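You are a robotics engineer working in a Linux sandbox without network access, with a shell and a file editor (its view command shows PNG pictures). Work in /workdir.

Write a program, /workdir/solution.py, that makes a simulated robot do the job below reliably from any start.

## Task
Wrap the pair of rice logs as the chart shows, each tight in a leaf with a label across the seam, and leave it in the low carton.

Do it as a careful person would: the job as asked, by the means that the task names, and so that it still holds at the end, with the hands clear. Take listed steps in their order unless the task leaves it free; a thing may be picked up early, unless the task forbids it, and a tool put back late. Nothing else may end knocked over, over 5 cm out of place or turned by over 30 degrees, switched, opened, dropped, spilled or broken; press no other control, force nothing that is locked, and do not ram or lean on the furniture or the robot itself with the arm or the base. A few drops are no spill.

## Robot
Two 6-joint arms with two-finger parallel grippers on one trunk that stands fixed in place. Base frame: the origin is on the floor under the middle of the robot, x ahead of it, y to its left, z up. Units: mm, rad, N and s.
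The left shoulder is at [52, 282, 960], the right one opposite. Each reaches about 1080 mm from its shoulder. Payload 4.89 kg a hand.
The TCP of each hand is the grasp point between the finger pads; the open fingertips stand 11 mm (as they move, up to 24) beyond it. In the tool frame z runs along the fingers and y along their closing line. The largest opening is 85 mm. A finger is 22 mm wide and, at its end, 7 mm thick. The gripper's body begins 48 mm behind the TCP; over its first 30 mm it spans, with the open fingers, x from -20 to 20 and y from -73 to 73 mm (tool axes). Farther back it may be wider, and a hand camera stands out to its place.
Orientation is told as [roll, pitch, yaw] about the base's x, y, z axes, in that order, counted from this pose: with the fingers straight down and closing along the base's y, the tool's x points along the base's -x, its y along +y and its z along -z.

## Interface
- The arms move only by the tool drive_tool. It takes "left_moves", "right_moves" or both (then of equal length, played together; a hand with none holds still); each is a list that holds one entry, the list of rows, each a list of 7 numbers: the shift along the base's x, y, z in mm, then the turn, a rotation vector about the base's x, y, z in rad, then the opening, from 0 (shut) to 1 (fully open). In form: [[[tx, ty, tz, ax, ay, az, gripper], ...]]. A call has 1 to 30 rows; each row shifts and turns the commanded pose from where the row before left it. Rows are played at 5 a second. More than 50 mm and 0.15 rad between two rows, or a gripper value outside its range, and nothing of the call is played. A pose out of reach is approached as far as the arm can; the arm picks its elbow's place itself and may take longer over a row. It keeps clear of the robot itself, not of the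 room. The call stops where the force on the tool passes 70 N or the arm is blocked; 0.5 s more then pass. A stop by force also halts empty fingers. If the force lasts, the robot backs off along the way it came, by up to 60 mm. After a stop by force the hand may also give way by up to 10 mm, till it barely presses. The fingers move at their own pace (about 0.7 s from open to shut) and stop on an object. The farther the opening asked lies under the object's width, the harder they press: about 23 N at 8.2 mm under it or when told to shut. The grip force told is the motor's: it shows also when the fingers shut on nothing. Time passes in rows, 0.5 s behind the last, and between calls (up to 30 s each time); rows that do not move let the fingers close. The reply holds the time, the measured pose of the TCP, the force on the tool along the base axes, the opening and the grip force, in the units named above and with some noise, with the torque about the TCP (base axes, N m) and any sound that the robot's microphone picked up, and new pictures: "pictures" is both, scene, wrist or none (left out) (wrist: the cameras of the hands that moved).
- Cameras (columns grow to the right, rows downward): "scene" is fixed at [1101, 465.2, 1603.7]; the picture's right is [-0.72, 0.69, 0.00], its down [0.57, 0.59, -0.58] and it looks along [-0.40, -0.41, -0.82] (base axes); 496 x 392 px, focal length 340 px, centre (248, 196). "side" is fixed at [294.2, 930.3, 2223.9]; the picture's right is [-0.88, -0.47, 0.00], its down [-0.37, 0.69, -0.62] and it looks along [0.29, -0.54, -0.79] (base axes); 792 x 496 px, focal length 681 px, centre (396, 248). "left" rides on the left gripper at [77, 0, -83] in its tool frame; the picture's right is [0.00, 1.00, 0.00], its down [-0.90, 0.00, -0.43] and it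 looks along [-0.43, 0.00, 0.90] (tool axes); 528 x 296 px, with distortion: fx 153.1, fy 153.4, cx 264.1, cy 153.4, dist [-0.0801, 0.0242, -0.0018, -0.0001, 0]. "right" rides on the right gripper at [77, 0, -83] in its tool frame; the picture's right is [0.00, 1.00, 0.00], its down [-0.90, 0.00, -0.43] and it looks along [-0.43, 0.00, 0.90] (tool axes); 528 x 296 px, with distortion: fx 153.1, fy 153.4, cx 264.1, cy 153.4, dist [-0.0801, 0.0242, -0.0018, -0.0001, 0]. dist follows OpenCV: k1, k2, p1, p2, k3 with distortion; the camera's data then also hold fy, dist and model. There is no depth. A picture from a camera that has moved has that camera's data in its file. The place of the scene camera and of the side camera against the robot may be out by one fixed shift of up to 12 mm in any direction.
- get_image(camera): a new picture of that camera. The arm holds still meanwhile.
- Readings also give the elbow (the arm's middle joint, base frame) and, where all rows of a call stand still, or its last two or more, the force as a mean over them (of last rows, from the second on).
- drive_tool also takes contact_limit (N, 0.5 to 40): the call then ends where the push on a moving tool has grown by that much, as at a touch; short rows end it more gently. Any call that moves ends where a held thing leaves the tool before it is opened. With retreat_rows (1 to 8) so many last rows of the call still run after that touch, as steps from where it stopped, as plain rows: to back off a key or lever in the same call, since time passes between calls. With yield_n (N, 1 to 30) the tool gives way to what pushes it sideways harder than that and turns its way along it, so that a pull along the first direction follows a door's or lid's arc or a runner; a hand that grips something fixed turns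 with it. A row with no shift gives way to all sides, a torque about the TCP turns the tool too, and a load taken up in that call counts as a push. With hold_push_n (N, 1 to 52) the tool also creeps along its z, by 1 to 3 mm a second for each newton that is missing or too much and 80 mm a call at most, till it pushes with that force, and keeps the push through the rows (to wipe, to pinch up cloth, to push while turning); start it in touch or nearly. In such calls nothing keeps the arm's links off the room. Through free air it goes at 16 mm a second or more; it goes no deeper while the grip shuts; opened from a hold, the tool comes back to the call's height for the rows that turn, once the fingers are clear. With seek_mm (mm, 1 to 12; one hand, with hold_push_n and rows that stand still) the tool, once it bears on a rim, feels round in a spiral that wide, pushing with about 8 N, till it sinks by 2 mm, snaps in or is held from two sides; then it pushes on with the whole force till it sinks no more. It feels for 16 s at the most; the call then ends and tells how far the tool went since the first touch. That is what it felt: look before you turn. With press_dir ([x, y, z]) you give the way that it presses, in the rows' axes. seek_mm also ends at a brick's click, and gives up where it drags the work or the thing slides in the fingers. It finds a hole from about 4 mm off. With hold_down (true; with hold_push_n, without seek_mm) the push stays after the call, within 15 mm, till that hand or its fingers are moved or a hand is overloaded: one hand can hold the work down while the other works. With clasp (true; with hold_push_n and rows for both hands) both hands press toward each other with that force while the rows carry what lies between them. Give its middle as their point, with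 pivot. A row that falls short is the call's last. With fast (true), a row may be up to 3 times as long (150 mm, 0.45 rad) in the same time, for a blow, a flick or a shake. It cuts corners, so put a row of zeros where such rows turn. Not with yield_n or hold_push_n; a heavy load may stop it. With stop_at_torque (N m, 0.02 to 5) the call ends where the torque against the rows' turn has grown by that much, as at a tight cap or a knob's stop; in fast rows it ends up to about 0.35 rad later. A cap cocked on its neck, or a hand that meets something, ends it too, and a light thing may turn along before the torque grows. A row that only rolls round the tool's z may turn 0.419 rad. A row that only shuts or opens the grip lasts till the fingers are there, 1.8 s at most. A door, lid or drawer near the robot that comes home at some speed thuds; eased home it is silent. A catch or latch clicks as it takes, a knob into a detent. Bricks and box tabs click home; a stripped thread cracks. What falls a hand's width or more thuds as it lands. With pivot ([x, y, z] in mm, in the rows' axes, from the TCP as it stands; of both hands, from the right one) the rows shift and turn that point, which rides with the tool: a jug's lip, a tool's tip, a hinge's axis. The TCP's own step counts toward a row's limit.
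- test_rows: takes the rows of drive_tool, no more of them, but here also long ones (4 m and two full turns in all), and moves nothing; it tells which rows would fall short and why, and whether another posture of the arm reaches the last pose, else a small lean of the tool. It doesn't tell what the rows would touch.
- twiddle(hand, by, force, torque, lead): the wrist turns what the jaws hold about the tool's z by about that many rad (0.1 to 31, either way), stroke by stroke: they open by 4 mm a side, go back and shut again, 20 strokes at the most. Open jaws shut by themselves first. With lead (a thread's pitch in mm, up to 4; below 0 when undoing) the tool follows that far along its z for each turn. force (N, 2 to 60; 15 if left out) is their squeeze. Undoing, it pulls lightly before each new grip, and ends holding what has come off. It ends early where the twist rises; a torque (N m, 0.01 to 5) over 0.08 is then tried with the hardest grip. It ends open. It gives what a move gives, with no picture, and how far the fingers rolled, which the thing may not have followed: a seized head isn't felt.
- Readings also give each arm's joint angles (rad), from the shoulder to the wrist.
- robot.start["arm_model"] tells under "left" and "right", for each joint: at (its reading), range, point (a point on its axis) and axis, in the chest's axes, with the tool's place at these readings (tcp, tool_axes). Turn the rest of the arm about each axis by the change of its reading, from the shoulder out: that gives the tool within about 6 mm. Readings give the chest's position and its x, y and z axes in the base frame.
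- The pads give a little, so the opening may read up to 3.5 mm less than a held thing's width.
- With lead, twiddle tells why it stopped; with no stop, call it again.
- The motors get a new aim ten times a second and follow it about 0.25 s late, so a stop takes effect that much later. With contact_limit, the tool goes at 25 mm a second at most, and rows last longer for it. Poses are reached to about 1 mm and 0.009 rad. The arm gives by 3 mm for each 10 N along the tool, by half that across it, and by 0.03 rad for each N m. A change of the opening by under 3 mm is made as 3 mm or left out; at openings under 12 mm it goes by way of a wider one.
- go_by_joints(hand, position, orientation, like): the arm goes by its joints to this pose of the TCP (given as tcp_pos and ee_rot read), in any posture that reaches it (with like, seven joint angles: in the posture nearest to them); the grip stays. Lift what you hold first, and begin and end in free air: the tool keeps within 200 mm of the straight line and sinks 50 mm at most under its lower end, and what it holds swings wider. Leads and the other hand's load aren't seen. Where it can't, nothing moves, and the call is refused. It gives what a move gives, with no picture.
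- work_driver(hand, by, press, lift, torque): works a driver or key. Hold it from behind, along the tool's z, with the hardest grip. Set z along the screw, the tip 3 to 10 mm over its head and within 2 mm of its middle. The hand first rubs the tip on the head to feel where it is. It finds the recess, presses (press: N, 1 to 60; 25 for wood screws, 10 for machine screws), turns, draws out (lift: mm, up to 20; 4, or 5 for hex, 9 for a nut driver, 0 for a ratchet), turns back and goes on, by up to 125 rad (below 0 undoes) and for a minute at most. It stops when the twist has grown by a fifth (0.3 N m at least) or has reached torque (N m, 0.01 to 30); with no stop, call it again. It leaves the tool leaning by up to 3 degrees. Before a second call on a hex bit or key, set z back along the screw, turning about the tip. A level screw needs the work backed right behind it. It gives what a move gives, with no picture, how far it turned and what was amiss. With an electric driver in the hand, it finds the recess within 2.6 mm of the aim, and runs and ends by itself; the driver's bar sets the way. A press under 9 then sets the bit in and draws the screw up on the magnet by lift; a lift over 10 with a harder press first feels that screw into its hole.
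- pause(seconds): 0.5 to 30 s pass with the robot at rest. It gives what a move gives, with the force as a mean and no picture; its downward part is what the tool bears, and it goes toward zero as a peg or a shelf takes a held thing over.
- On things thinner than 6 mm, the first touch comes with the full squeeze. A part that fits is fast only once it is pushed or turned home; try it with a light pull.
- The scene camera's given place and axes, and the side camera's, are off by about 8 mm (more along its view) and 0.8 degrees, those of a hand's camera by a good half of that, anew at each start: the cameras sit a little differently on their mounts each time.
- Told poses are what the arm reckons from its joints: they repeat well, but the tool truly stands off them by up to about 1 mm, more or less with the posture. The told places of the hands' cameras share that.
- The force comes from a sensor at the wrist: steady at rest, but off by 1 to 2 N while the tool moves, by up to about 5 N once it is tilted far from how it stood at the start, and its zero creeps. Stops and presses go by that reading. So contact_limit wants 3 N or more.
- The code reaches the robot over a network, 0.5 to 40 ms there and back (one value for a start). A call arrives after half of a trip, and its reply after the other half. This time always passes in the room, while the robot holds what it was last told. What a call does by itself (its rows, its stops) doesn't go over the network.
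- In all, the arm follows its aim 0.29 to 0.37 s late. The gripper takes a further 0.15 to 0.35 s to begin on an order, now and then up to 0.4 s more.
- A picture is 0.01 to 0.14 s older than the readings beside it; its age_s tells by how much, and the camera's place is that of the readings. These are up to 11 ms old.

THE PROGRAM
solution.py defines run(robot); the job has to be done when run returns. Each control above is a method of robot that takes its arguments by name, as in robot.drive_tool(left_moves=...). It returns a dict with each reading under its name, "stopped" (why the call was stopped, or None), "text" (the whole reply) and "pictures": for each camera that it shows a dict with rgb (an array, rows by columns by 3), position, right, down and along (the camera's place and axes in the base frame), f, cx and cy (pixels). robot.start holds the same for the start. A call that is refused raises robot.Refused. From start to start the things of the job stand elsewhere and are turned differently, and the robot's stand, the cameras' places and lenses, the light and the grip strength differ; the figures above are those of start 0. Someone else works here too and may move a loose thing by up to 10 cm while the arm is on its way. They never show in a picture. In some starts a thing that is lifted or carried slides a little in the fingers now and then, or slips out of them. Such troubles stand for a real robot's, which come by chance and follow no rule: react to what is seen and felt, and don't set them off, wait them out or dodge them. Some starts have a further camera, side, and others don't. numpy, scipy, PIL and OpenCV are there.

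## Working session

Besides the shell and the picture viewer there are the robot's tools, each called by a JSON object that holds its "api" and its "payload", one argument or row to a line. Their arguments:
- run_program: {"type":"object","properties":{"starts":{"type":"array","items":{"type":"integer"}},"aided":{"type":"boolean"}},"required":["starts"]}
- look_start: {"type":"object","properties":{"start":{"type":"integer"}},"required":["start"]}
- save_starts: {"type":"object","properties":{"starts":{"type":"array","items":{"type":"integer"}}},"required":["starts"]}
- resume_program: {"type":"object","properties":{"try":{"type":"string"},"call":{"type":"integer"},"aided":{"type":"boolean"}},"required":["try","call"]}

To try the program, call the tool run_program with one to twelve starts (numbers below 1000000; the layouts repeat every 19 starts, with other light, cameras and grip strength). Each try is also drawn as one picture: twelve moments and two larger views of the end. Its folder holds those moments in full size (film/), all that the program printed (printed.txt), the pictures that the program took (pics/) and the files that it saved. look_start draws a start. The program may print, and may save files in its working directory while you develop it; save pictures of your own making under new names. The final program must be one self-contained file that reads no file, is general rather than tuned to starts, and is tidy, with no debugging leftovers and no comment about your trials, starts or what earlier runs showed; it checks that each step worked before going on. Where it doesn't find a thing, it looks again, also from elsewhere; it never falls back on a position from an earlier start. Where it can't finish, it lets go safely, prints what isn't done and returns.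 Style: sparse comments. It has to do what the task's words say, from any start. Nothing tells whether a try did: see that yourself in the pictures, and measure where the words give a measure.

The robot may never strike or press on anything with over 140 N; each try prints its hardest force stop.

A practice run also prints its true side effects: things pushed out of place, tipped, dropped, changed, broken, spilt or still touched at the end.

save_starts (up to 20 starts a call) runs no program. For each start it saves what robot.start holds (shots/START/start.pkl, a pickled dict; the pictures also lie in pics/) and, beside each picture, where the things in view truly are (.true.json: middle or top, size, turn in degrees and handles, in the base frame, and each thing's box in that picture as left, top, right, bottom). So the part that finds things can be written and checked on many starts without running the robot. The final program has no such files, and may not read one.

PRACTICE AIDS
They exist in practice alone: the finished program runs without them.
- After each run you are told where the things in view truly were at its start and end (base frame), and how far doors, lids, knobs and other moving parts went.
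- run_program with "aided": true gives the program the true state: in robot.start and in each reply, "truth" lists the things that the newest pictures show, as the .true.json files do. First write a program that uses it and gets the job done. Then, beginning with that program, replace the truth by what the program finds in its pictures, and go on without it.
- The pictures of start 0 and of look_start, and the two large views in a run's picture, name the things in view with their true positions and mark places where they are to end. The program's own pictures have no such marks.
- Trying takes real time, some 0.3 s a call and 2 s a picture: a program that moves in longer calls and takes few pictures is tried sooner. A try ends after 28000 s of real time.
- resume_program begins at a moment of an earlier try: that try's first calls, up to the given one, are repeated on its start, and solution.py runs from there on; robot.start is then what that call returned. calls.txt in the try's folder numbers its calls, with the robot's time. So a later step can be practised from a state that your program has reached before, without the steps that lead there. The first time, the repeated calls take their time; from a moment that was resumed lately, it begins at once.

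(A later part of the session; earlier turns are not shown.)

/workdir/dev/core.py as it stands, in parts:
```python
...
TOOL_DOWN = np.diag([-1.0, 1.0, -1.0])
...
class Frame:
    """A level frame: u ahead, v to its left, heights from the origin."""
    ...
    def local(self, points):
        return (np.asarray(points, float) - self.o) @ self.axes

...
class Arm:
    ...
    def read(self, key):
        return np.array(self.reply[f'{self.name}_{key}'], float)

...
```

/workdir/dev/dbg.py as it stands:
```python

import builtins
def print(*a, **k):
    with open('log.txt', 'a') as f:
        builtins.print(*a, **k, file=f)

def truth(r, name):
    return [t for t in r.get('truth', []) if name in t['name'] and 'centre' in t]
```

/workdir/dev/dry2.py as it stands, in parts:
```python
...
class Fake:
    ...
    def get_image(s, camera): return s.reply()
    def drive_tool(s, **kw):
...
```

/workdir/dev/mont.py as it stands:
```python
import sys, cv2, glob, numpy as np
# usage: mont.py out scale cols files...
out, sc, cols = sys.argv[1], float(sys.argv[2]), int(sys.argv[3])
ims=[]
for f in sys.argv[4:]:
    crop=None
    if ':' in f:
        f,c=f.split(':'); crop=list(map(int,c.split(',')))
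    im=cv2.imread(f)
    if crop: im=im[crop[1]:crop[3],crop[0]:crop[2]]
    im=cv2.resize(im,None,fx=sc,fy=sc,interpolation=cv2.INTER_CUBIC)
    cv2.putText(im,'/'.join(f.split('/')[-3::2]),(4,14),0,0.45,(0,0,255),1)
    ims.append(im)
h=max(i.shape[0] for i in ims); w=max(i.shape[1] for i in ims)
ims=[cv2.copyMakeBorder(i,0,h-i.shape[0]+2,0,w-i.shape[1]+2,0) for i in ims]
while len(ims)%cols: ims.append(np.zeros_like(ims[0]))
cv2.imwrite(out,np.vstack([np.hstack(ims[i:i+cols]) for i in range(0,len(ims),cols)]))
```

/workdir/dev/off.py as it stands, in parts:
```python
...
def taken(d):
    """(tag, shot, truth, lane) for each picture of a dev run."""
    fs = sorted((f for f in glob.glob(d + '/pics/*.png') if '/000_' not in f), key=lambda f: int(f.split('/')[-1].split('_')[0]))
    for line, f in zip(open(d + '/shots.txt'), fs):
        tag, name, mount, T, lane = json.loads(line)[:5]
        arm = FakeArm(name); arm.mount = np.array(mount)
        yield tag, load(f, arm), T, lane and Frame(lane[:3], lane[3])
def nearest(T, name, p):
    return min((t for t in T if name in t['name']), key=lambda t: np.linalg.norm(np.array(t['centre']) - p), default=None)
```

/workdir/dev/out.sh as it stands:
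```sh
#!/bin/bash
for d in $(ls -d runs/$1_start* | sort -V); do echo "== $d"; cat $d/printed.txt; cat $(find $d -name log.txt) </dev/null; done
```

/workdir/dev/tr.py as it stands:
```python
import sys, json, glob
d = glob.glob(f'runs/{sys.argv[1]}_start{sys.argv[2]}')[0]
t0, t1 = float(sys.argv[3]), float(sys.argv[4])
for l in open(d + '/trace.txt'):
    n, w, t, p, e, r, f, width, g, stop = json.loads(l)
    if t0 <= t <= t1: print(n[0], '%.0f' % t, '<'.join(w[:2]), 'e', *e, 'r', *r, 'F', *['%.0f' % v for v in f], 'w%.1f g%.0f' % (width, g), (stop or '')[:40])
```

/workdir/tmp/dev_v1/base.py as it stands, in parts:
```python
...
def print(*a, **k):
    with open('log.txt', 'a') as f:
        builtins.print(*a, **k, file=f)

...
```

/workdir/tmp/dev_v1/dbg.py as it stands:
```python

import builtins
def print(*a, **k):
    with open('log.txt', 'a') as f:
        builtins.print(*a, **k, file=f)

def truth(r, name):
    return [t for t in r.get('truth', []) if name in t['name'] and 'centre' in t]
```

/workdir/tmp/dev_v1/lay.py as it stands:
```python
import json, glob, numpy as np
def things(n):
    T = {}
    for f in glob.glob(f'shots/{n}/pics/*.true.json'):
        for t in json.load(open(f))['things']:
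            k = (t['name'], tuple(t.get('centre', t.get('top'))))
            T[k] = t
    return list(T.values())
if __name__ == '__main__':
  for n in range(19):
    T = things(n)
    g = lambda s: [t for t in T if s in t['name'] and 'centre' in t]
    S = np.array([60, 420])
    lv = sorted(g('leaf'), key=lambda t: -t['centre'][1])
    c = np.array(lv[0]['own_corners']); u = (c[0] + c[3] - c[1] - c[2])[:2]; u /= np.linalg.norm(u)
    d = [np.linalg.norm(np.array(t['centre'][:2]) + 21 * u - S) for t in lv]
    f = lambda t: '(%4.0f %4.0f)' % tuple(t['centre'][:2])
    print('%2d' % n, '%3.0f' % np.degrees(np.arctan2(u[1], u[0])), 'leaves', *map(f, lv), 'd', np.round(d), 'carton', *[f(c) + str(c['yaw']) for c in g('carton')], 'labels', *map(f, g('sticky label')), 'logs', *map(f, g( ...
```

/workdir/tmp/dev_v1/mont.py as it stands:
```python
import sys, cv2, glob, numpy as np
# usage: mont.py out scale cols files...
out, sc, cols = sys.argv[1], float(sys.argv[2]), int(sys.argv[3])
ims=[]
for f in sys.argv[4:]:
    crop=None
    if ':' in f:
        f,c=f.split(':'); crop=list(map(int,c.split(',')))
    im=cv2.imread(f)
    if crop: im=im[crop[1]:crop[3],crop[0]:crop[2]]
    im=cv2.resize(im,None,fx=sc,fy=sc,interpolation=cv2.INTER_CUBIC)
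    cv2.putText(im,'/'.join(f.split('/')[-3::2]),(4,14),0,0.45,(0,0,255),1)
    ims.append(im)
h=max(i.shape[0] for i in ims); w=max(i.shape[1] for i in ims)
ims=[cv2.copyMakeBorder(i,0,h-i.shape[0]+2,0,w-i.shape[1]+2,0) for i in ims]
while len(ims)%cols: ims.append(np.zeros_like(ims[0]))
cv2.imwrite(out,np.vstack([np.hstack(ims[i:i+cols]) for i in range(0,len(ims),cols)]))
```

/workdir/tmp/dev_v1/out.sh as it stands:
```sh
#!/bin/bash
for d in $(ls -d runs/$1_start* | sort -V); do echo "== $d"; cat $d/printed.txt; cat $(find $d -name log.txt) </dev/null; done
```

```bash
cd /workdir; cat > dev/short.sh <<'EOF'
#!/bin/bash
dev/out.sh $1 | sed -E 's/^hung t[0-9]* //; s/ fit [0-9.]+ [0-9.]+//; s/Fz-?[0-9]+ //; s/ yaw / y/; s/turn 180 //; s/\( +/(/g; s/\[ +/[/; s/  +/ /g' | egrep -v "^(cal|board|bed fit|log t|spare|take|laid|aim|label skew| )" | cut -c1-175
EOF
chmod +x dev/short.sh; dev/short.sh 027
```

```text
== runs/027_start210
S 109.0
bed [26.4 2.3] 1.1
lane [-32. 68.] -115 right
w41.5 g0 | in(41/42 h24 b0) out(56/55 h0 b-1) top 38 log(-1 -1 h17) box 33
fold t86 w35.5 g7 | in(26/27 h1 b1) out(56/55 h0 b-1) top 38 log(1 -1 h17) box 35
w35.2 g6 | in(104/104 h84 b3) out(58/62 h20 b5) top 123 log(86 2 h103) box 36
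w36.0 g7 | in(-4/-3 h2 b-1) out(26/26 h0 b1) top 53 log(-0 -1 h30) box 47
drawn t106 w35.2 g6 | in(-19/-18 h1 b-1) out(22/24 h0 b2) top 42 log(-20 -1 h18) box 46
roll [-18.4 1.2] y-1.4 tail 43 | in(-21/-19 h1 b-1) out(23/24 h0 b2) top 38 log(-17 -2 h18) box 47
roll [-0.6 0.6] y-0.9 tail 25 | in(-15/-18 h10 b-1) out(22/23 h0 b3) top 36 log(-0 -1 h18) box 34
roll [-45.1 0.1] y0.4 tail 20 | in(-61/-64 h22 b-2) out(-38/-36 h0 b2) top 36 log(-44 -2 h18) box 47
roll [-44.2 -0.1] y0.0 tail 19 | in(-61/-64 h22 b-2) out(-38/-36 h0 b2) top 36 log(-44 -2 h18) box 47 label(40/40 h12 b-2)(-20/-19 h0 b-2)
landed t178 w36.5 g8 | in(-28/-31 h24 b-2) out(-3/-1 h0 b1) top 37 log(-13 -3 h18) box 46 label(39/39 h12 b-2)(-21/-21 h0 b-2)
w37.2 g10 | in(1/-2 h36 b-3) out(-7/-4 h0 b1) top 38 log(4 -3 h17) box 35 label(39/39 h2 b-2)(-15/-16 h15 b-2)
roll [4.7 -0.3] y-1.4 tail 19 | in(1/-1 h34 b-4) out(-7/-4 h0 b1) top 36 log(5 -3 h17) box 34 label(39/39 h2 b-2)(-16/-16 h16 b-2)
roll [19.6 -0.6] y-0.5 tail 18 | in(30/29 h32 b-3) out(-2/-1 h16 b1) top 38 log(19 -2 h17) box 47 label(35/35 h2 b-1)(3/4 h33 b-2)
roll [31. 0.5] y-0.2 tail 17 turn -87 | in(47/48 h19 b-2) out(16/15 h33 b2) top 40 log(30 -3 h18) box 36 label(30/30 h0 b-0)(32/32 h40 b-1)
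roll [29.7 1.4] y-1.6 tail 19 turn -39 | in(41/41 h8 b-3) out(29/25 h40 b2) top 40 log(28 -2 h18) box 44 label(15/15 h5 b-1)(43/43 h32 b-2)
roll [25.1 -1.2] y0.6 tail 17 turn 0 | in(29/31 h1 b-4) out(34/31 h36 b1) top 37 log(23 -4 h18) box 47 label(5/5 h12 b-2)(43/42 h22 b-2)
carry right 0
packed [-1.1 -0.4 0. ] 0 | in(5/7 h1 b-2) out(10/7 h36 b2) top 37 log(-1 -2 h18) box 47 label(-20/-19 h12 b-1)(19/18 h22 b-1)
S 112.0
bed [31.4 0.7] 1.6
lane [-32. 68.] -115 right
w40.8 g0 | in(23/24 h26 b-0) out(51/50 h0 b-1) top 47 log(-2 -1 h17) box 34
fold t326 w34.8 g5 | in(18/20 h1 b-0) out(51/50 h0 b-1) top 43 log(1 -2 h17) box 34
w34.8 g4 | in(101/103 h88 b-2) out(62/63 h25 b1) top 129 log(84 1 h103) box 34
w36.0 g9 | in(-3/-1 h3 b-3) out(23/24 h0 b2) top 54 log(-1 1 h29) box 47
drawn t346 w35.5 g8 | in(-20/-20 h0 b-2) out(18/18 h0 b1) top 45 log(-21 0 h18) box 44
roll [-18.1 1.3] y-1.7 tail 38 | in(-20/-19 h1 b-3) out(18/18 h0 b1) top 37 log(-15 0 h17) box 47
roll [-3.3 -0.2] y-1.4 tail 22 | in(-21/-22 h6 b-2) out(15/16 h0 b2) top 36 log(-1 1 h17) box 33
<run_path>.Stopped: stopped in row 6 (left hand): the held thing left the tool; the commanded pose is now the measured one

== runs/027_start211
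S 109.0
(self.wind(self.put_label(self.wrap_log(n))))
<run_path>.Trouble: the left hand missed its grip

== runs/027_start224
S 109.0
bed [26.9 1.9] 0.6
lane [-36. 68.] -88 left
w41.2 g0 | in(38/41 h24 b1) out(56/57 h0 b-0) top 38 log(1 -0 h17) box 33
fold t91 w34.9 g9 | in(30/32 h1 b0) out(56/57 h0 b-0) top 35 log(2 -0 h17) box 33
w34.9 g10 | in(102/105 h80 b-1) out(55/60 h17 b4) top 119 log(84 3 h101) box 33
w35.3 g11 | in(-10/-6 h2 b-3) out(16/23 h0 b7) top 50 log(-2 1 h30) box 47
drawn t108 w35.3 g10 | in(-26/-25 h1 b-2) out(15/22 h0 b7) top 39 log(-21 2 h18) box 44
roll [-17.4 -0.9] y1.6 tail 37 | in(-26/-26 h1 b-2) out(15/22 h0 b7) top 37 log(-15 1 h17) box 47
roll [-1.9 -0.4] y0.5 tail 19 | in(-21/-20 h15 b-1) out(15/20 h0 b6) top 36 log(1 2 h18) box 34
roll [-44.3 0.2] y0.9 tail 19 | in(-64/-64 h15 b-1) out(-28/-23 h0 b7) top 36 log(-43 3 h18) box 34
roll [-44.3 0.4] y1.0 tail 19 | in(-64/-64 h15 b-1) out(-28/-23 h0 b7) top 36 log(-43 3 h18) box 34 label(38/38 h12 b-0)(-21/-21 h0 b1)
landed t176 w35.9 g11 | in(-32/-35 h14 b0) out(6/8 h0 b6) top 37 log(-14 2 h18) box 35 label(37/37 h12 b-0)(-22/-23 h0 b-1)
w36.3 g16 | in(-11/-14 h31 b-1) out(2/5 h0 b7) top 36 log(1 2 h18) box 47 label(35/36 h2 b1)(-20/-19 h14 b-1)
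<run_path>.Trouble: the leaf has come open

== runs/027_start228
S 112.0
bed [30.6 2.3] 0.6
lane [-32. 68.] -97 left
w39.1 g0 | in(30/31 h18 b-1) out(51/51 h0 b0) top 42 log(-2 -0 h17) box 34
fold t86 w34.7 g8 | in(35/34 h1 b0) out(51/51 h0 b0) top 35 log(0 -0 h17) box 33
w34.7 g8 | in(104/106 h76 b-2) out(62/65 h22 b2) top 120 log(86 -1 h102) box 34
w36.3 g12 | in(-13/-7 h2 b-3) out(13/14 h0 b3) top 52 log(0 -0 h30) box 47
drawn t104 w35.6 g10 | in(-28/-26 h1 b-2) out(13/14 h0 b3) top 40 log(-19 -1 h18) box 45
roll [-17.5 0.8] y-1.4 tail 32 | in(-27/-26 h2 b-2) out(14/14 h0 b3) top 38 log(-15 -0 h18) box 47
roll [-46.2 0.3] y0.4 tail 22 | in(-66/-66 h13 b-2) out(-31/-29 h0 b3) top 35 log(-43 -1 h17) box 33
roll [-46.4 0.6] y0.2 tail 23 | in(-66/-66 h13 b-2) out(-31/-29 h0 b3) top 35 log(-43 -1 h17) box 33 label(38/37 h12 b-1)(-22/-22 h0 b-1)
landed t160 w36.3 g11 | in(-32/-34 h14 b-2) out(3/3 h0 b2) top 38 log(-14 -1 h18) box 35 label(38/37 h12 b-1)(-23/-23 h0 b-1)
w36.8 g14 | in(-10/-13 h31 b-1) out(-2/-0 h0 b3) top 40 log(2 -1 h18) box 47 label(36/36 h2 b1)(-19/-19 h14 b-0)
roll [1.7 1.2] y-1.2 tail 21 | in(-10/-13 h30 b-2) out(-2/0 h0 b3) top 36 log(4 -1 h18) box 46 label(36/36 h0 b1)(-20/-20 h16 b-0)
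roll [16.1 -0.4] y0.2 tail 19 | in(17/16 h36 b-3) out(-2/-1 h7 b2) top 38 log(15 -1 h17) box 34 label(33/34 h1 b-0)(-0/1 h32 b-1)
roll [31.5 1.7] y-0.5 tail 20 turn -90 | in(48/46 h30 b-3) out(13/11 h23 b2) top 40 log(33 -1 h17) box 47 label(33/33 h0 b1)(31/32 h38 b-2)
roll [34.1 0.2] y-0.1 tail 20 turn 0 | in(51/51 h12 b-5) out(27/25 h38 b0) top 39 log(33 -3 h17) box 34 label(17/16 h7 b-1)(49/49 h28 b-3)
carry right 0
packed [0.2 -1. 0. ] 0 | in(17/20 h10 b-3) out(-5/-6 h38 b0) top 39 log(-1 -2 h17) box 34 label(-19/-19 h6 b-1)(17/17 h27 b-2)
S 109.0
bed [26.3 2.6] 0.7
lane [-36. 44.] -100 left
w41.6 g0 | in(37/39 h23 b2) out(55/56 h0 b1) top 38 log(-1 0 h17) box 33
fold t292 w34.7 g7 | in(28/29 h1 b2) out(55/56 h0 b1) top 35 log(0 0 h17) box 34
w34.7 g8 | in(103/105 h82 b0) out(61/62 h18 b5) top 121 log(84 1 h103) box 34
w36.1 g12 | in(-9/-6 h2 b0) out(23/24 h0 b5) top 50 log(0 2 h30) box 47
drawn t311 w35.6 g11 | in(-25/-24 h1 b-0) out(22/24 h0 b5) top 39 log(-20 1 h18) box 45
roll [-13.2 2.1] y-0.2 tail 38 | in(-25/-24 h2 b-0) out(23/24 h0 b5) top 36 log(-14 1 h17) box 47
roll [3.6 1.9] y1.7 tail 20 | in(-17/-18 h15 b-0) out(22/24 h0 b5) top 36 log(2 1 h18) box 34
roll [-41.2 1.2] y-0.7 tail 19 | in(-52/-54 h32 b-2) out(-42/-40 h0 b4) top 36 log(-41 -1 h17) box 47
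roll [-41.3 1. ] y-0.7 tail 18 | in(-52/-54 h32 b-2) out(-42/-40 h0 b4) top 36 log(-41 -1 h17) box 47 label(38/39 h12 b-2)(-21/-21 h0 b-2)
landed t380 w35.2 g8 | in(-24/-27 h32 b-3) out(-13/-12 h0 b2) top 36 log(-13 -2 h18) box 47 label(38/38 h12 b-2)(-22/-22 h1 b-2)
w36.3 g11 | in(10/7 h36 b-3) out(-14/-14 h7 b3) top 38 log(3 -2 h20) box 36 label(38/38 h0 b-1)(-17/-16 h16 b-2)
roll [1.7 0.3] y-1.4 tail 18 | in(7/4 h35 b-4) out(-14/-14 h2 b3) top 37 log(2 -1 h17) box 33 label(39/39 h0 b-1)(-17/-17 h12 b-1)
roll [17. 0.2] y-0.7 tail 18 turn -141 | in(35/33 h25 b-4) out(-2/-4 h20 b3) top 36 log(17 -2 h17) box 47 label(37/37 h0 b-1)(1/2 h28 b-2)
ll, turns[0], 3.0, 34)
<run_path>.Stopped: stopped in row 1 (left hand): the held thing left the tool; the commanded pose is now the measured one
```

```bash
cd /workdir; cat > tmp/t4.py <<'EOF'
exec(open('dev/off.py').read())
for d in sys.argv[1:]:
    for tag, s, T, lane in taken(d):
        if lane:
            t = nearest(T, 'sticky label', lane.o)
            if t and np.linalg.norm(np.array(t['centre']) - lane.o) < 90:
                print(s.file[-14:], tag, 'centre', lane.local(t['centre']), 'corners', lane.local(t['own_corners'])[:, [0, 2]].ravel(), 'top', t['top_z'] - 765, {k: v for k, v in t.items() if k not in ('centre', 'own_corners', 'name', 'box', 'top_z')} if tag == 'x' else '')
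print(t)
EOF
python3 tmp/t4.py runs/027_start224;  python3 dev/tr.py 027 224 170 203 | cut -c1-110; python3 dev/mont.py tmp/m.png 3 3 $(for f in $(ls runs/027_start224/pics/*left.png | tail -4 | head -3); do echo $f:180,100,330,240; done)
```

```text
s/116_left.png roll centre [9.5 0.5 3. ] corners [ 38.  12.  38.  12. -21.   0. -21.   0.] top 12.0 
s/124_left.png dbg centre [ 7.5 -0.4  4. ] corners [ 37.   12.   37.   12.  -22.1   0.  -23.1   0. ] top 12.0 
s/132_left.png dbg centre [ 5.5 -0.3  3. ] corners [ 35.    1.   36.    2.  -20.1  13.  -19.1  15. ] top 15.0 
{'name': 'sticky label', 'centre': [774.0, 246.0, 855.0], 'corners': [[762.0, 232.0, 827.0], [789.0, 239.0, 826.0], [788.0, 250.0, 860.0], [760.0, 257.0, 884.0]], 'top_z': 885.0, 'own_corners': [[785.0, 246.0, 885.0], [760.0, 257.0, 884.0], [762.0, 232.0, 827.0], [789.0, 239.0, 826.0]], 'lies_open': 0.37}
l 170 grip<clamp e -0.4 0.2 0.6 r -0.1 0.2 0.1 F -1 -0 0 w36.3 g12 
l 172 put_label<make_roll e -0.0 -0.1 0.8 r 0.1 0.1 0.2 F -1 0 -0 w35.9 g12 
l 173 put_label<make_roll e 0.2 -0.1 0.0 r 0.2 -0.1 0.0 F -1 1 -0 w35.9 g11 
l 176 put_label<make_roll e -0.3 -1.4 0.4 r -0.1 -0.1 -0.1 F -1 -2 0 w35.9 g11 
l 179 turn<put_label e -0.3 -1.6 1.1 r -0.3 -0.0 -0.1 F 0 -5 1 w36.8 g16 
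r 180 put_label<make_roll e -1.4 2.5 -1.6 r 0.2 0.0 -0.1 F -1 7 -1 w1.3 g41 
r 182 grip<put_label e -1.5 4.1 -1.6 r 0.2 -0.1 -0.2 F -1 1 3 w14.5 g0 
r 185 put_label<make_roll e 0.8 0.2 -0.5 r 0.1 -0.1 -0.2 F -1 2 1 w14.5 g0 
r 186 put_label<make_roll e 0.5 0.4 -0.5 r 0.2 -0.2 -0.3 F -1 1 1 w14.5 g0 
l 188 turn<put_label e -0.2 -0.4 0.4 r 0.1 0.0 0.0 F 1 -1 1 w36.3 g16 
l 189 grip<release e -0.0 -0.9 0.6 r 0.1 0.0 0.0 F 0 -1 1 w44.3 g0 
l 190 release<put_label e -0.2 -0.6 -0.6 r 0.1 0.0 0.0 F -0 -0 -0 w44.3 g0 
r 200 travel<park e -0.8 1.7 0.1 r 0.3 0.2 -0.3 F 0 0 0 w85.3 g0 
l 202 travel<find e -0.4 -0.7 0.7 r 0.2 0.1 -0.1 F -0 -1 0 w84.8 g0 
```

View /workdir/tmp/m.png

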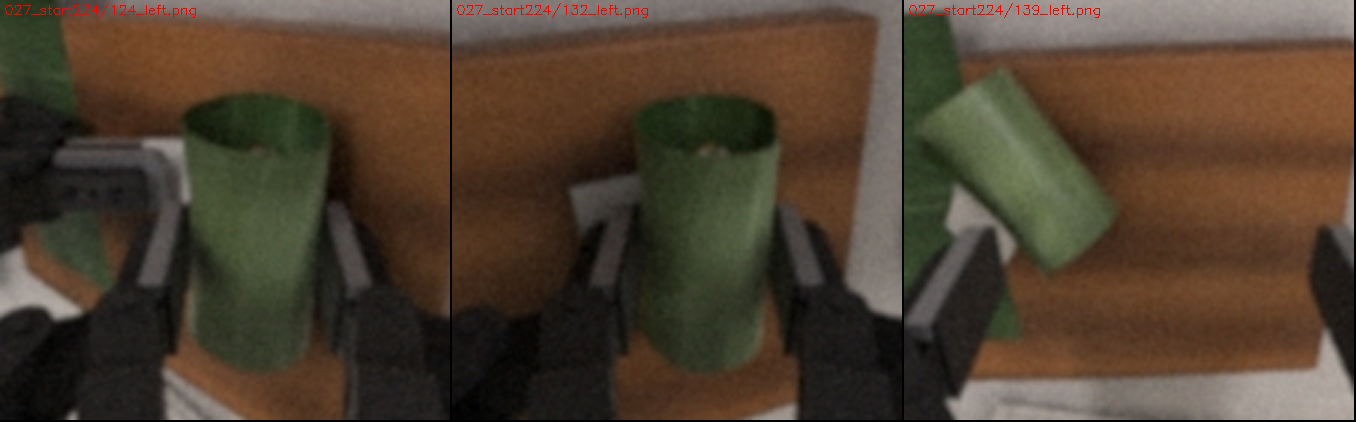

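```bash
cd /workdir; tail -14 runs/027_start224/calls.txt | cut -c1-140; tail -1 runs/027_start224/shots.txt | python3 -c "import json,sys; print(json.loads(sys.stdin.read())[4])"; cat > tmp/r.py <<'EOF'
np.set_printoptions(precision=1, suppress=True, linewidth=200)
def run(robot):
    g = Frame(LANE[:3], LANE[3])
    def show(tag, r):
        out = [tag, 'w%.1f' % r.get('left_gripper_width', 0)]
        for name in ('log', 'sticky label', 'leaf'):
            t = min(truth(r, name), key=lambda t: np.linalg.norm(np.array(t['centre']) - g.o), default=None)
            if t: out += [name, g.local(t['centre'])[[0, 2]].round(0), *([g.local(t['own_corners'])[:, [0, 2]].round(0).ravel()] if 'own_corners' in t else [t['foot_top_z'][1] - t['foot_top_z'][0]])]
        print(*out)
    R = Rot.from_euler('xyz', robot.start['left_ee_rot']).as_matrix() @ TOOL_DOWN
    show('start', robot.get_image(camera='left'))
    for i in range(1): show('open', robot.drive_tool(left_moves=[[[0, 0, 0, 0, 0, 0, 44 / 85]]], pictures='wrist'))
    show('wait', robot.get_image(camera='left'))
    for i in range(4): show('back', robot.drive_tool(left_moves=[[[*map(float, -6 * R[:, 2]), 0, 0, 0, 44 / 85]]], pictures='wrist'))
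EOF
(cat dev/core.py dev/dbg.py; echo "LANE = $(tail -1 runs/027_start224/shots.txt | python3 -c "import json,sys; print(json.loads(sys.stdin.read())[4])")"; cat tmp/r.py) > solution.py
```

```text
103 179.5 s drive_tool
104 182.2 s drive_tool
105 185.1 s drive_tool
106 186.3 s drive_tool
107 188.1 s drive_tool
108 188.1 s get_image
109 189.4 s drive_tool
110 190.4 s drive_tool
111 197.1 s drive_tool
112 200.3 s drive_tool
113 201.5 s drive_tool
114 201.6 s get_image
115 203.4 s drive_tool
116 203.4 s get_image
[799.1349576822843, 295.4620554319789, 765.0, -88]
```

{"api": "resume_program", "payload": {
  "try": "027_start224",
  "call": 108,
  "aided": true
}}

```text
start 224: the program ran to its end; ended at 193 s after 7 calls; force stops 0; side effects: wr label is still touched; picture: runs/028_start224/film.png
truly, at the start (base frame, mm): low carton top [761.0, -61.0, 744.0], turned -87.0 degrees; long banana leaf middle [809.0, 287.0, 765.0], its own corners [[889.0, 327.0, 765.0], [724.0, 318.0, 765.0], [728.0, 248.0, 765.0], [893.0, 257.0, 765.0]], 100% lying open; long banana leaf middle [815.0, 167.0, 765.0], its own corners [[895.0, 207.0, 765.0], [731.0, 198.0, 765.0], [734.0, 128.0, 765.0], [899.0, 137.0, 765.0]], 100% lying open; sticky rice log middle [750.0, 493.0, 760.0], turned 2.0 degrees; sticky rice log middle [820.0, 495.0, 760.0], turned 2.0 degrees; sticky label middle [886.0, -100.0, 834.0], its own corners [[863.0, -108.0, 858.0], [886.0, -124.0, 858.0], [908.0, -93.0, 809.0], [885.0, -77.0, 809.0]], 73% lying open; sticky label middle [930.0, -131.0, 834.0], its own corners [[908.0, -138.0, 858.0], [931.0, -154.0, 858.0], [952.0, -124.0, 809.0], [929.0, -108.0, 809.0]], 73% lying open; small blue tray middle [785.0, 494.0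, 745.0], turned -88.0 degrees; wrapping board middle [839.0, 229.0, 752.0], turned -87.0 degrees; low carton middle [761.0, -61.0, 760.0], turned -87.0 degrees; wrapping chart middle [1110.0, 363.0, 873.0], turned -101.0 degrees
truly, at the end (base frame, mm): low carton top [761.0, -61.0, 744.0], turned -87.0 degrees; long banana leaf middle [801.0, 297.0, 779.0], its own corners [[841.0, 278.0, 772.0], [833.0, 315.0, 779.0], [764.0, 315.0, 779.0], [771.0, 277.0, 777.0]], 29% lying open; long banana leaf middle [815.0, 167.0, 765.0], its own corners [[895.0, 207.0, 765.0], [731.0, 198.0, 765.0], [734.0, 128.0, 765.0], [899.0, 137.0, 765.0]], 100% lying open; sticky rice log middle [802.0, 297.0, 784.0], turned -92.0 degrees; sticky rice log middle [820.0, 495.0, 760.0], turned 2.0 degrees; sticky label middle [799.0, 280.0, 778.0], its own corners [[815.0, 258.0, 796.0], [787.0, 256.0, 797.0], [783.0, 304.0, 765.0], [811.0, 306.0, 765.0]], 88% lying open; sticky label middle [930.0, -131.0, 834.0], its own corners [[908.0, -138.0, 858.0], [931.0, -154.0, 858.0], [952.0, -124.0, 809.0], [929.0, -108.0, 809.0]], 73% lying open; wrapping board middle [839.0, 229.0, 752.0], turned -87.0 degrees; small blue tray middle [785.0, 494.0, 745.0], turned -88.0 degrees; low carton middle [761.0, -61.0, 760.0], turned -87.0 degrees; label holder middle [947.0, -59.0, 791.0], turned -35.0 degrees; wrapping chart middle [1110.0, 363.0, 873.0], turned -101.0 degrees
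```

```bash
cd /workdir; wc -l dev/*.py; cat dev/core.py
```

```text
   417 dev/base.py
    14 dev/chk.py
   227 dev/core.py
     8 dev/dbg.py
    61 dev/dev.py
    33 dev/dry.py
    67 dev/dry2.py
    20 dev/e1.py
    37 dev/e10.py
    32 dev/e11.py
    43 dev/e12.py
    27 dev/e13.py
    25 dev/e14.py
    42 dev/e15.py
    44 dev/e16.py
    24 dev/e2.py
    28 dev/e20.py
    67 dev/e21.py
     9 dev/e22.py
    34 dev/e3.py
    31 dev/e4.py
    33 dev/e5.py
    30 dev/e6.py
    33 dev/e7.py
    26 dev/e8.py
    28 dev/e9.py
   551 dev/job.py
    29 dev/kin.py
    18 dev/lay.py
    17 dev/mont.py
    45 dev/off.py
    19 dev/prof.py
     6 dev/tr.py
   395 dev/vis.py
  2520 total
import itertools

import cv2
import numpy as np
from scipy.optimize import least_squares
from scipy.spatial.transform import Rotation as Rot

UP = np.array([0.0, 0.0, 1.0])
TOOL_DOWN = np.diag([-1.0, 1.0, -1.0])

# Arm geometry, mm.
PLANE_OFFSET, WRIST_LINK, HAND_LENGTH, ARM_REACH = 134.0, 100.0, 242.0, 802.0
FULL_OPEN = 85.0

# The things of the job, mm.
TABLE_Z, BOARD_Z = 740.0, 765.0
CRUISE_Z = 900.0

# Where the hands first look, over the table's left and right halves.
WORK_SPOT, PACKING_SPOT = np.array([780, 170, BOARD_Z]), np.array([850, -230, BOARD_Z])


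class Trouble(Exception):
    """A step did not work."""


class Stopped(Trouble):
    """The robot ended a move early."""


def unit(v):
    v = np.asarray(v, float)
    return v / np.linalg.norm(v)


def rot(axis, deg):
    return Rot.from_rotvec(unit(axis) * np.radians(deg)).as_matrix()


def sin(deg):
    return np.sin(np.radians(deg))


def cos(deg):
    return np.cos(np.radians(deg))


def heading(v):
    return np.degrees(np.arctan2(v[1], v[0]))


def wrap(deg, period=360):
    return (deg + period / 2) % period - period / 2


def tool_axes(z, x):
    z = unit(z)
    x = unit(x - z * (x @ z))
    return np.column_stack([x, np.cross(z, x), z])


def tip_length(width):
    """How far the fingertips stand beyond the TCP."""
    return np.sqrt(57.5 ** 2 - (width / 2 - 5.5) ** 2) - 33


def backed(pose, distance):
    return pose[0] - distance * pose[1][:, 2], pose[1]


def raised(pose, height):
    return pose[0] + height * UP, pose[1]


class Frame:
    """A level frame: u ahead, v to its left, heights from the origin."""

    def __init__(self, origin, yaw):
        self.o, self.yaw = np.array(origin, float), yaw
        self.u = np.array([cos(yaw), sin(yaw), 0.0])
        self.v = np.cross(UP, self.u)
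        self.axes = np.column_stack([self.u, self.v, UP])

    def at(self, a, b=0.0, h=0.0):
        return self.o + self.axes @ (a, b, h)

    def world(self, points):
        return self.o + np.asarray(points, float) @ self.axes.T

    def local(self, points):
        return (np.asarray(points, float) - self.o) @ self.axes

    def moved(self, a, b=0.0, turn=0.0):
        return Frame(self.at(a, b), self.yaw + turn)

    def toward(self, other, share):
        return Frame(self.o + (other.o - self.o) * share, self.yaw + wrap(other.yaw - self.yaw) * share)

    def facing(self, yaw, period=180):
        """The same thing's frame, turned by whole periods to face as near that way as it can."""
        return Frame(self.o, yaw + wrap(self.yaw - yaw, period))

    def distance(self, other):
        return np.linalg.norm((other.o - self.o)[:2])


class Arm:
    def __init__(self, robot, name):
        self.robot, self.name = robot, name
        self.side = 1 if name == 'left' else -1
        self.shoulder = np.array(robot.start['chest position']) + robot.start['arm_model'][name]['point'][0]
        self.mount = np.zeros(6)
        self.reply = robot.start
        self.opening = min(FULL_OPEN, self.width)
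        self.p, self.R = self.measured()

    def read(self, key):
        return np.array(self.reply[f'{self.name}_{key}'], float)

    @property
    def width(self):
        return float(self.read('gripper_width'))

    @property
    def holding(self):
        return self.read('gripper_force') > 1.5 and self.width > 25

    @property
    def pose(self):
        return self.p, self.R

    def measured(self):
        return self.read('tcp_pos'), Rot.from_euler('xyz', self.read('ee_rot')).as_matrix() @ TOOL_DOWN

    def _wrist(self, p, z):
        """The last wrist link's direction, and the reach to spare, for a tool at p that points along z."""
        w = p - HAND_LENGTH * z - self.shoulder
        pan = heading(w) + self.side * np.degrees(np.arcsin(PLANE_OFFSET / np.hypot(*w[:2])))
        out = np.array([cos(pan), sin(pan), 0.0])
        link = unit(np.cross(z, np.cross(UP, out)))
        joint = w - WRIST_LINK * link
        return link, ARM_REACH - np.hypot(joint @ out, joint[2])

    def spare(self, *poses):
        return min(self._wrist(p, R[:, 2])[1] for p, R in (pose[:2] for pose in poses))

    def roll_of(self, p, R):
        home = -self._wrist(p, R[:, 2])[0]
        return np.degrees(np.arctan2(R[:, 0] @ np.cross(R[:, 2], home), R[:, 0] @ home))

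    def rolled(self, p, z, roll):
        return p, tool_axes(z, rot(z, roll) @ -self._wrist(p, z)[0])

    def outward(self, p):
        return unit((p - self.shoulder) * (1, 1, 0))

    def reachable(self, p, R):
        """The pose, drawn toward the shoulder if it lies too far."""
        return p + min(0, self.spare((p, R))) * self.outward(p), R

    def path(self, way, step=45.0, turn=8.3, **options):
        """Goes through the poses (p, R[, opening]) in rows of at most so many mm and degrees."""
        p, R, opening, rows = self.p, self.R, self.opening, []
        for pose in way:
            opening = pose[2] if len(pose) > 2 else opening
            shift, spin = pose[0] - p, Rot.from_matrix(pose[1] @ R.T).as_rotvec()
            n = max(1, int(np.ceil(max(np.linalg.norm(shift) / step, np.degrees(np.linalg.norm(spin)) / turn))))
            rows += [[float(v) for v in (*shift / n, *spin / n, opening / FULL_OPEN)]] * n
            p, R = pose[:2]
        for i in range(0, len(rows), 30):
            self.reply = self.robot.drive_tool(**{f'{self.name}_moves': [rows[i:i + 30]]}, **options)
            self.opening = rows[i:i + 30][-1][6] * FULL_OPEN
            if self.reply['stopped']:
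                self.p, self.R = self.measured()
                raise Stopped(self.reply['stopped'])
        self.p, self.R = p, R

    def feel(self, pose, limit, slack):
        """Goes to the pose gently; a touch may end the move only within the slack of it."""
        try:
            self.path([pose], step=5, contact_limit=limit)
        except Stopped:
            if np.linalg.norm(self.p - pose[0]) > slack:
                raise

    def grip(self, opening):
        self.path([(self.p, self.R, opening)])

    def clamp(self, opening, widest):
        self.grip(opening)
        if not self.holding or self.width > widest:
            raise Trouble(f'the {self.name} hand missed its grip')

    def route(self, pose, over=None):
        """Poses that lead up to a height, across without winding the wrist through its stop, and down."""
        p0, p1 = self.p.copy(), pose[0].copy()
        if over is not None:
            p0[2], p1[2] = max(p0[2], over), max(p1[2], over)
        r0, r1 = self.roll_of(p0, self.R), self.roll_of(p1, pose[1])
        z0, z1 = self.R[:, 2], pose[1][:, 2]
        n = int(max(np.linalg.norm(p1 - p0) / 42, np.hypot(r1 - r0, np.degrees(np.arccos(min(1, z0 @ z1)))) / 7)) + 1
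        way = [(p0, self.R)] if p0[2] > self.p[2] else []
        way += [self.rolled(p0 + (p1 - p0) * t, unit(z0 + (z1 - z0) * t), r0 + (r1 - r0) * t)
                for t in np.linspace(0, 1, n + 1)[1:]]
        way = [self.reachable(*w) for w in way]
        return (way if p1[2] > pose[0][2] else way[:-1]) + [pose]

    def travel(self, pose, over=CRUISE_Z, opening=None, **pace):
        way = self.route(pose[:2], over)
        self.path(way if opening is None else [(*w, opening) for w in way], **pace)
        self.p, self.R = self.measured()

    def park(self, opening=FULL_OPEN):
        p = self.shoulder + (540, 15 * self.side, 20)
        if np.linalg.norm(p - self.p) > 10:
            self.travel(self.rolled(p, -UP, 0), opening=opening)

    def view(self, target, distance, roll=0.0, lean=0.0, beyond=0.0):
        """A pose that shows the target, leaning outward as far as the reach asks."""
        target = np.asarray(target, float)
        while True:
            z = sin(lean) * self.outward(target) - cos(lean) * UP
            p, R = self.rolled(target - distance * z, z, roll)
            pose = p - beyond * R[:, 0], R
            if self.spare(pose) > 10 or lean >= 50:
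                return pose
            lean += 2.5
```

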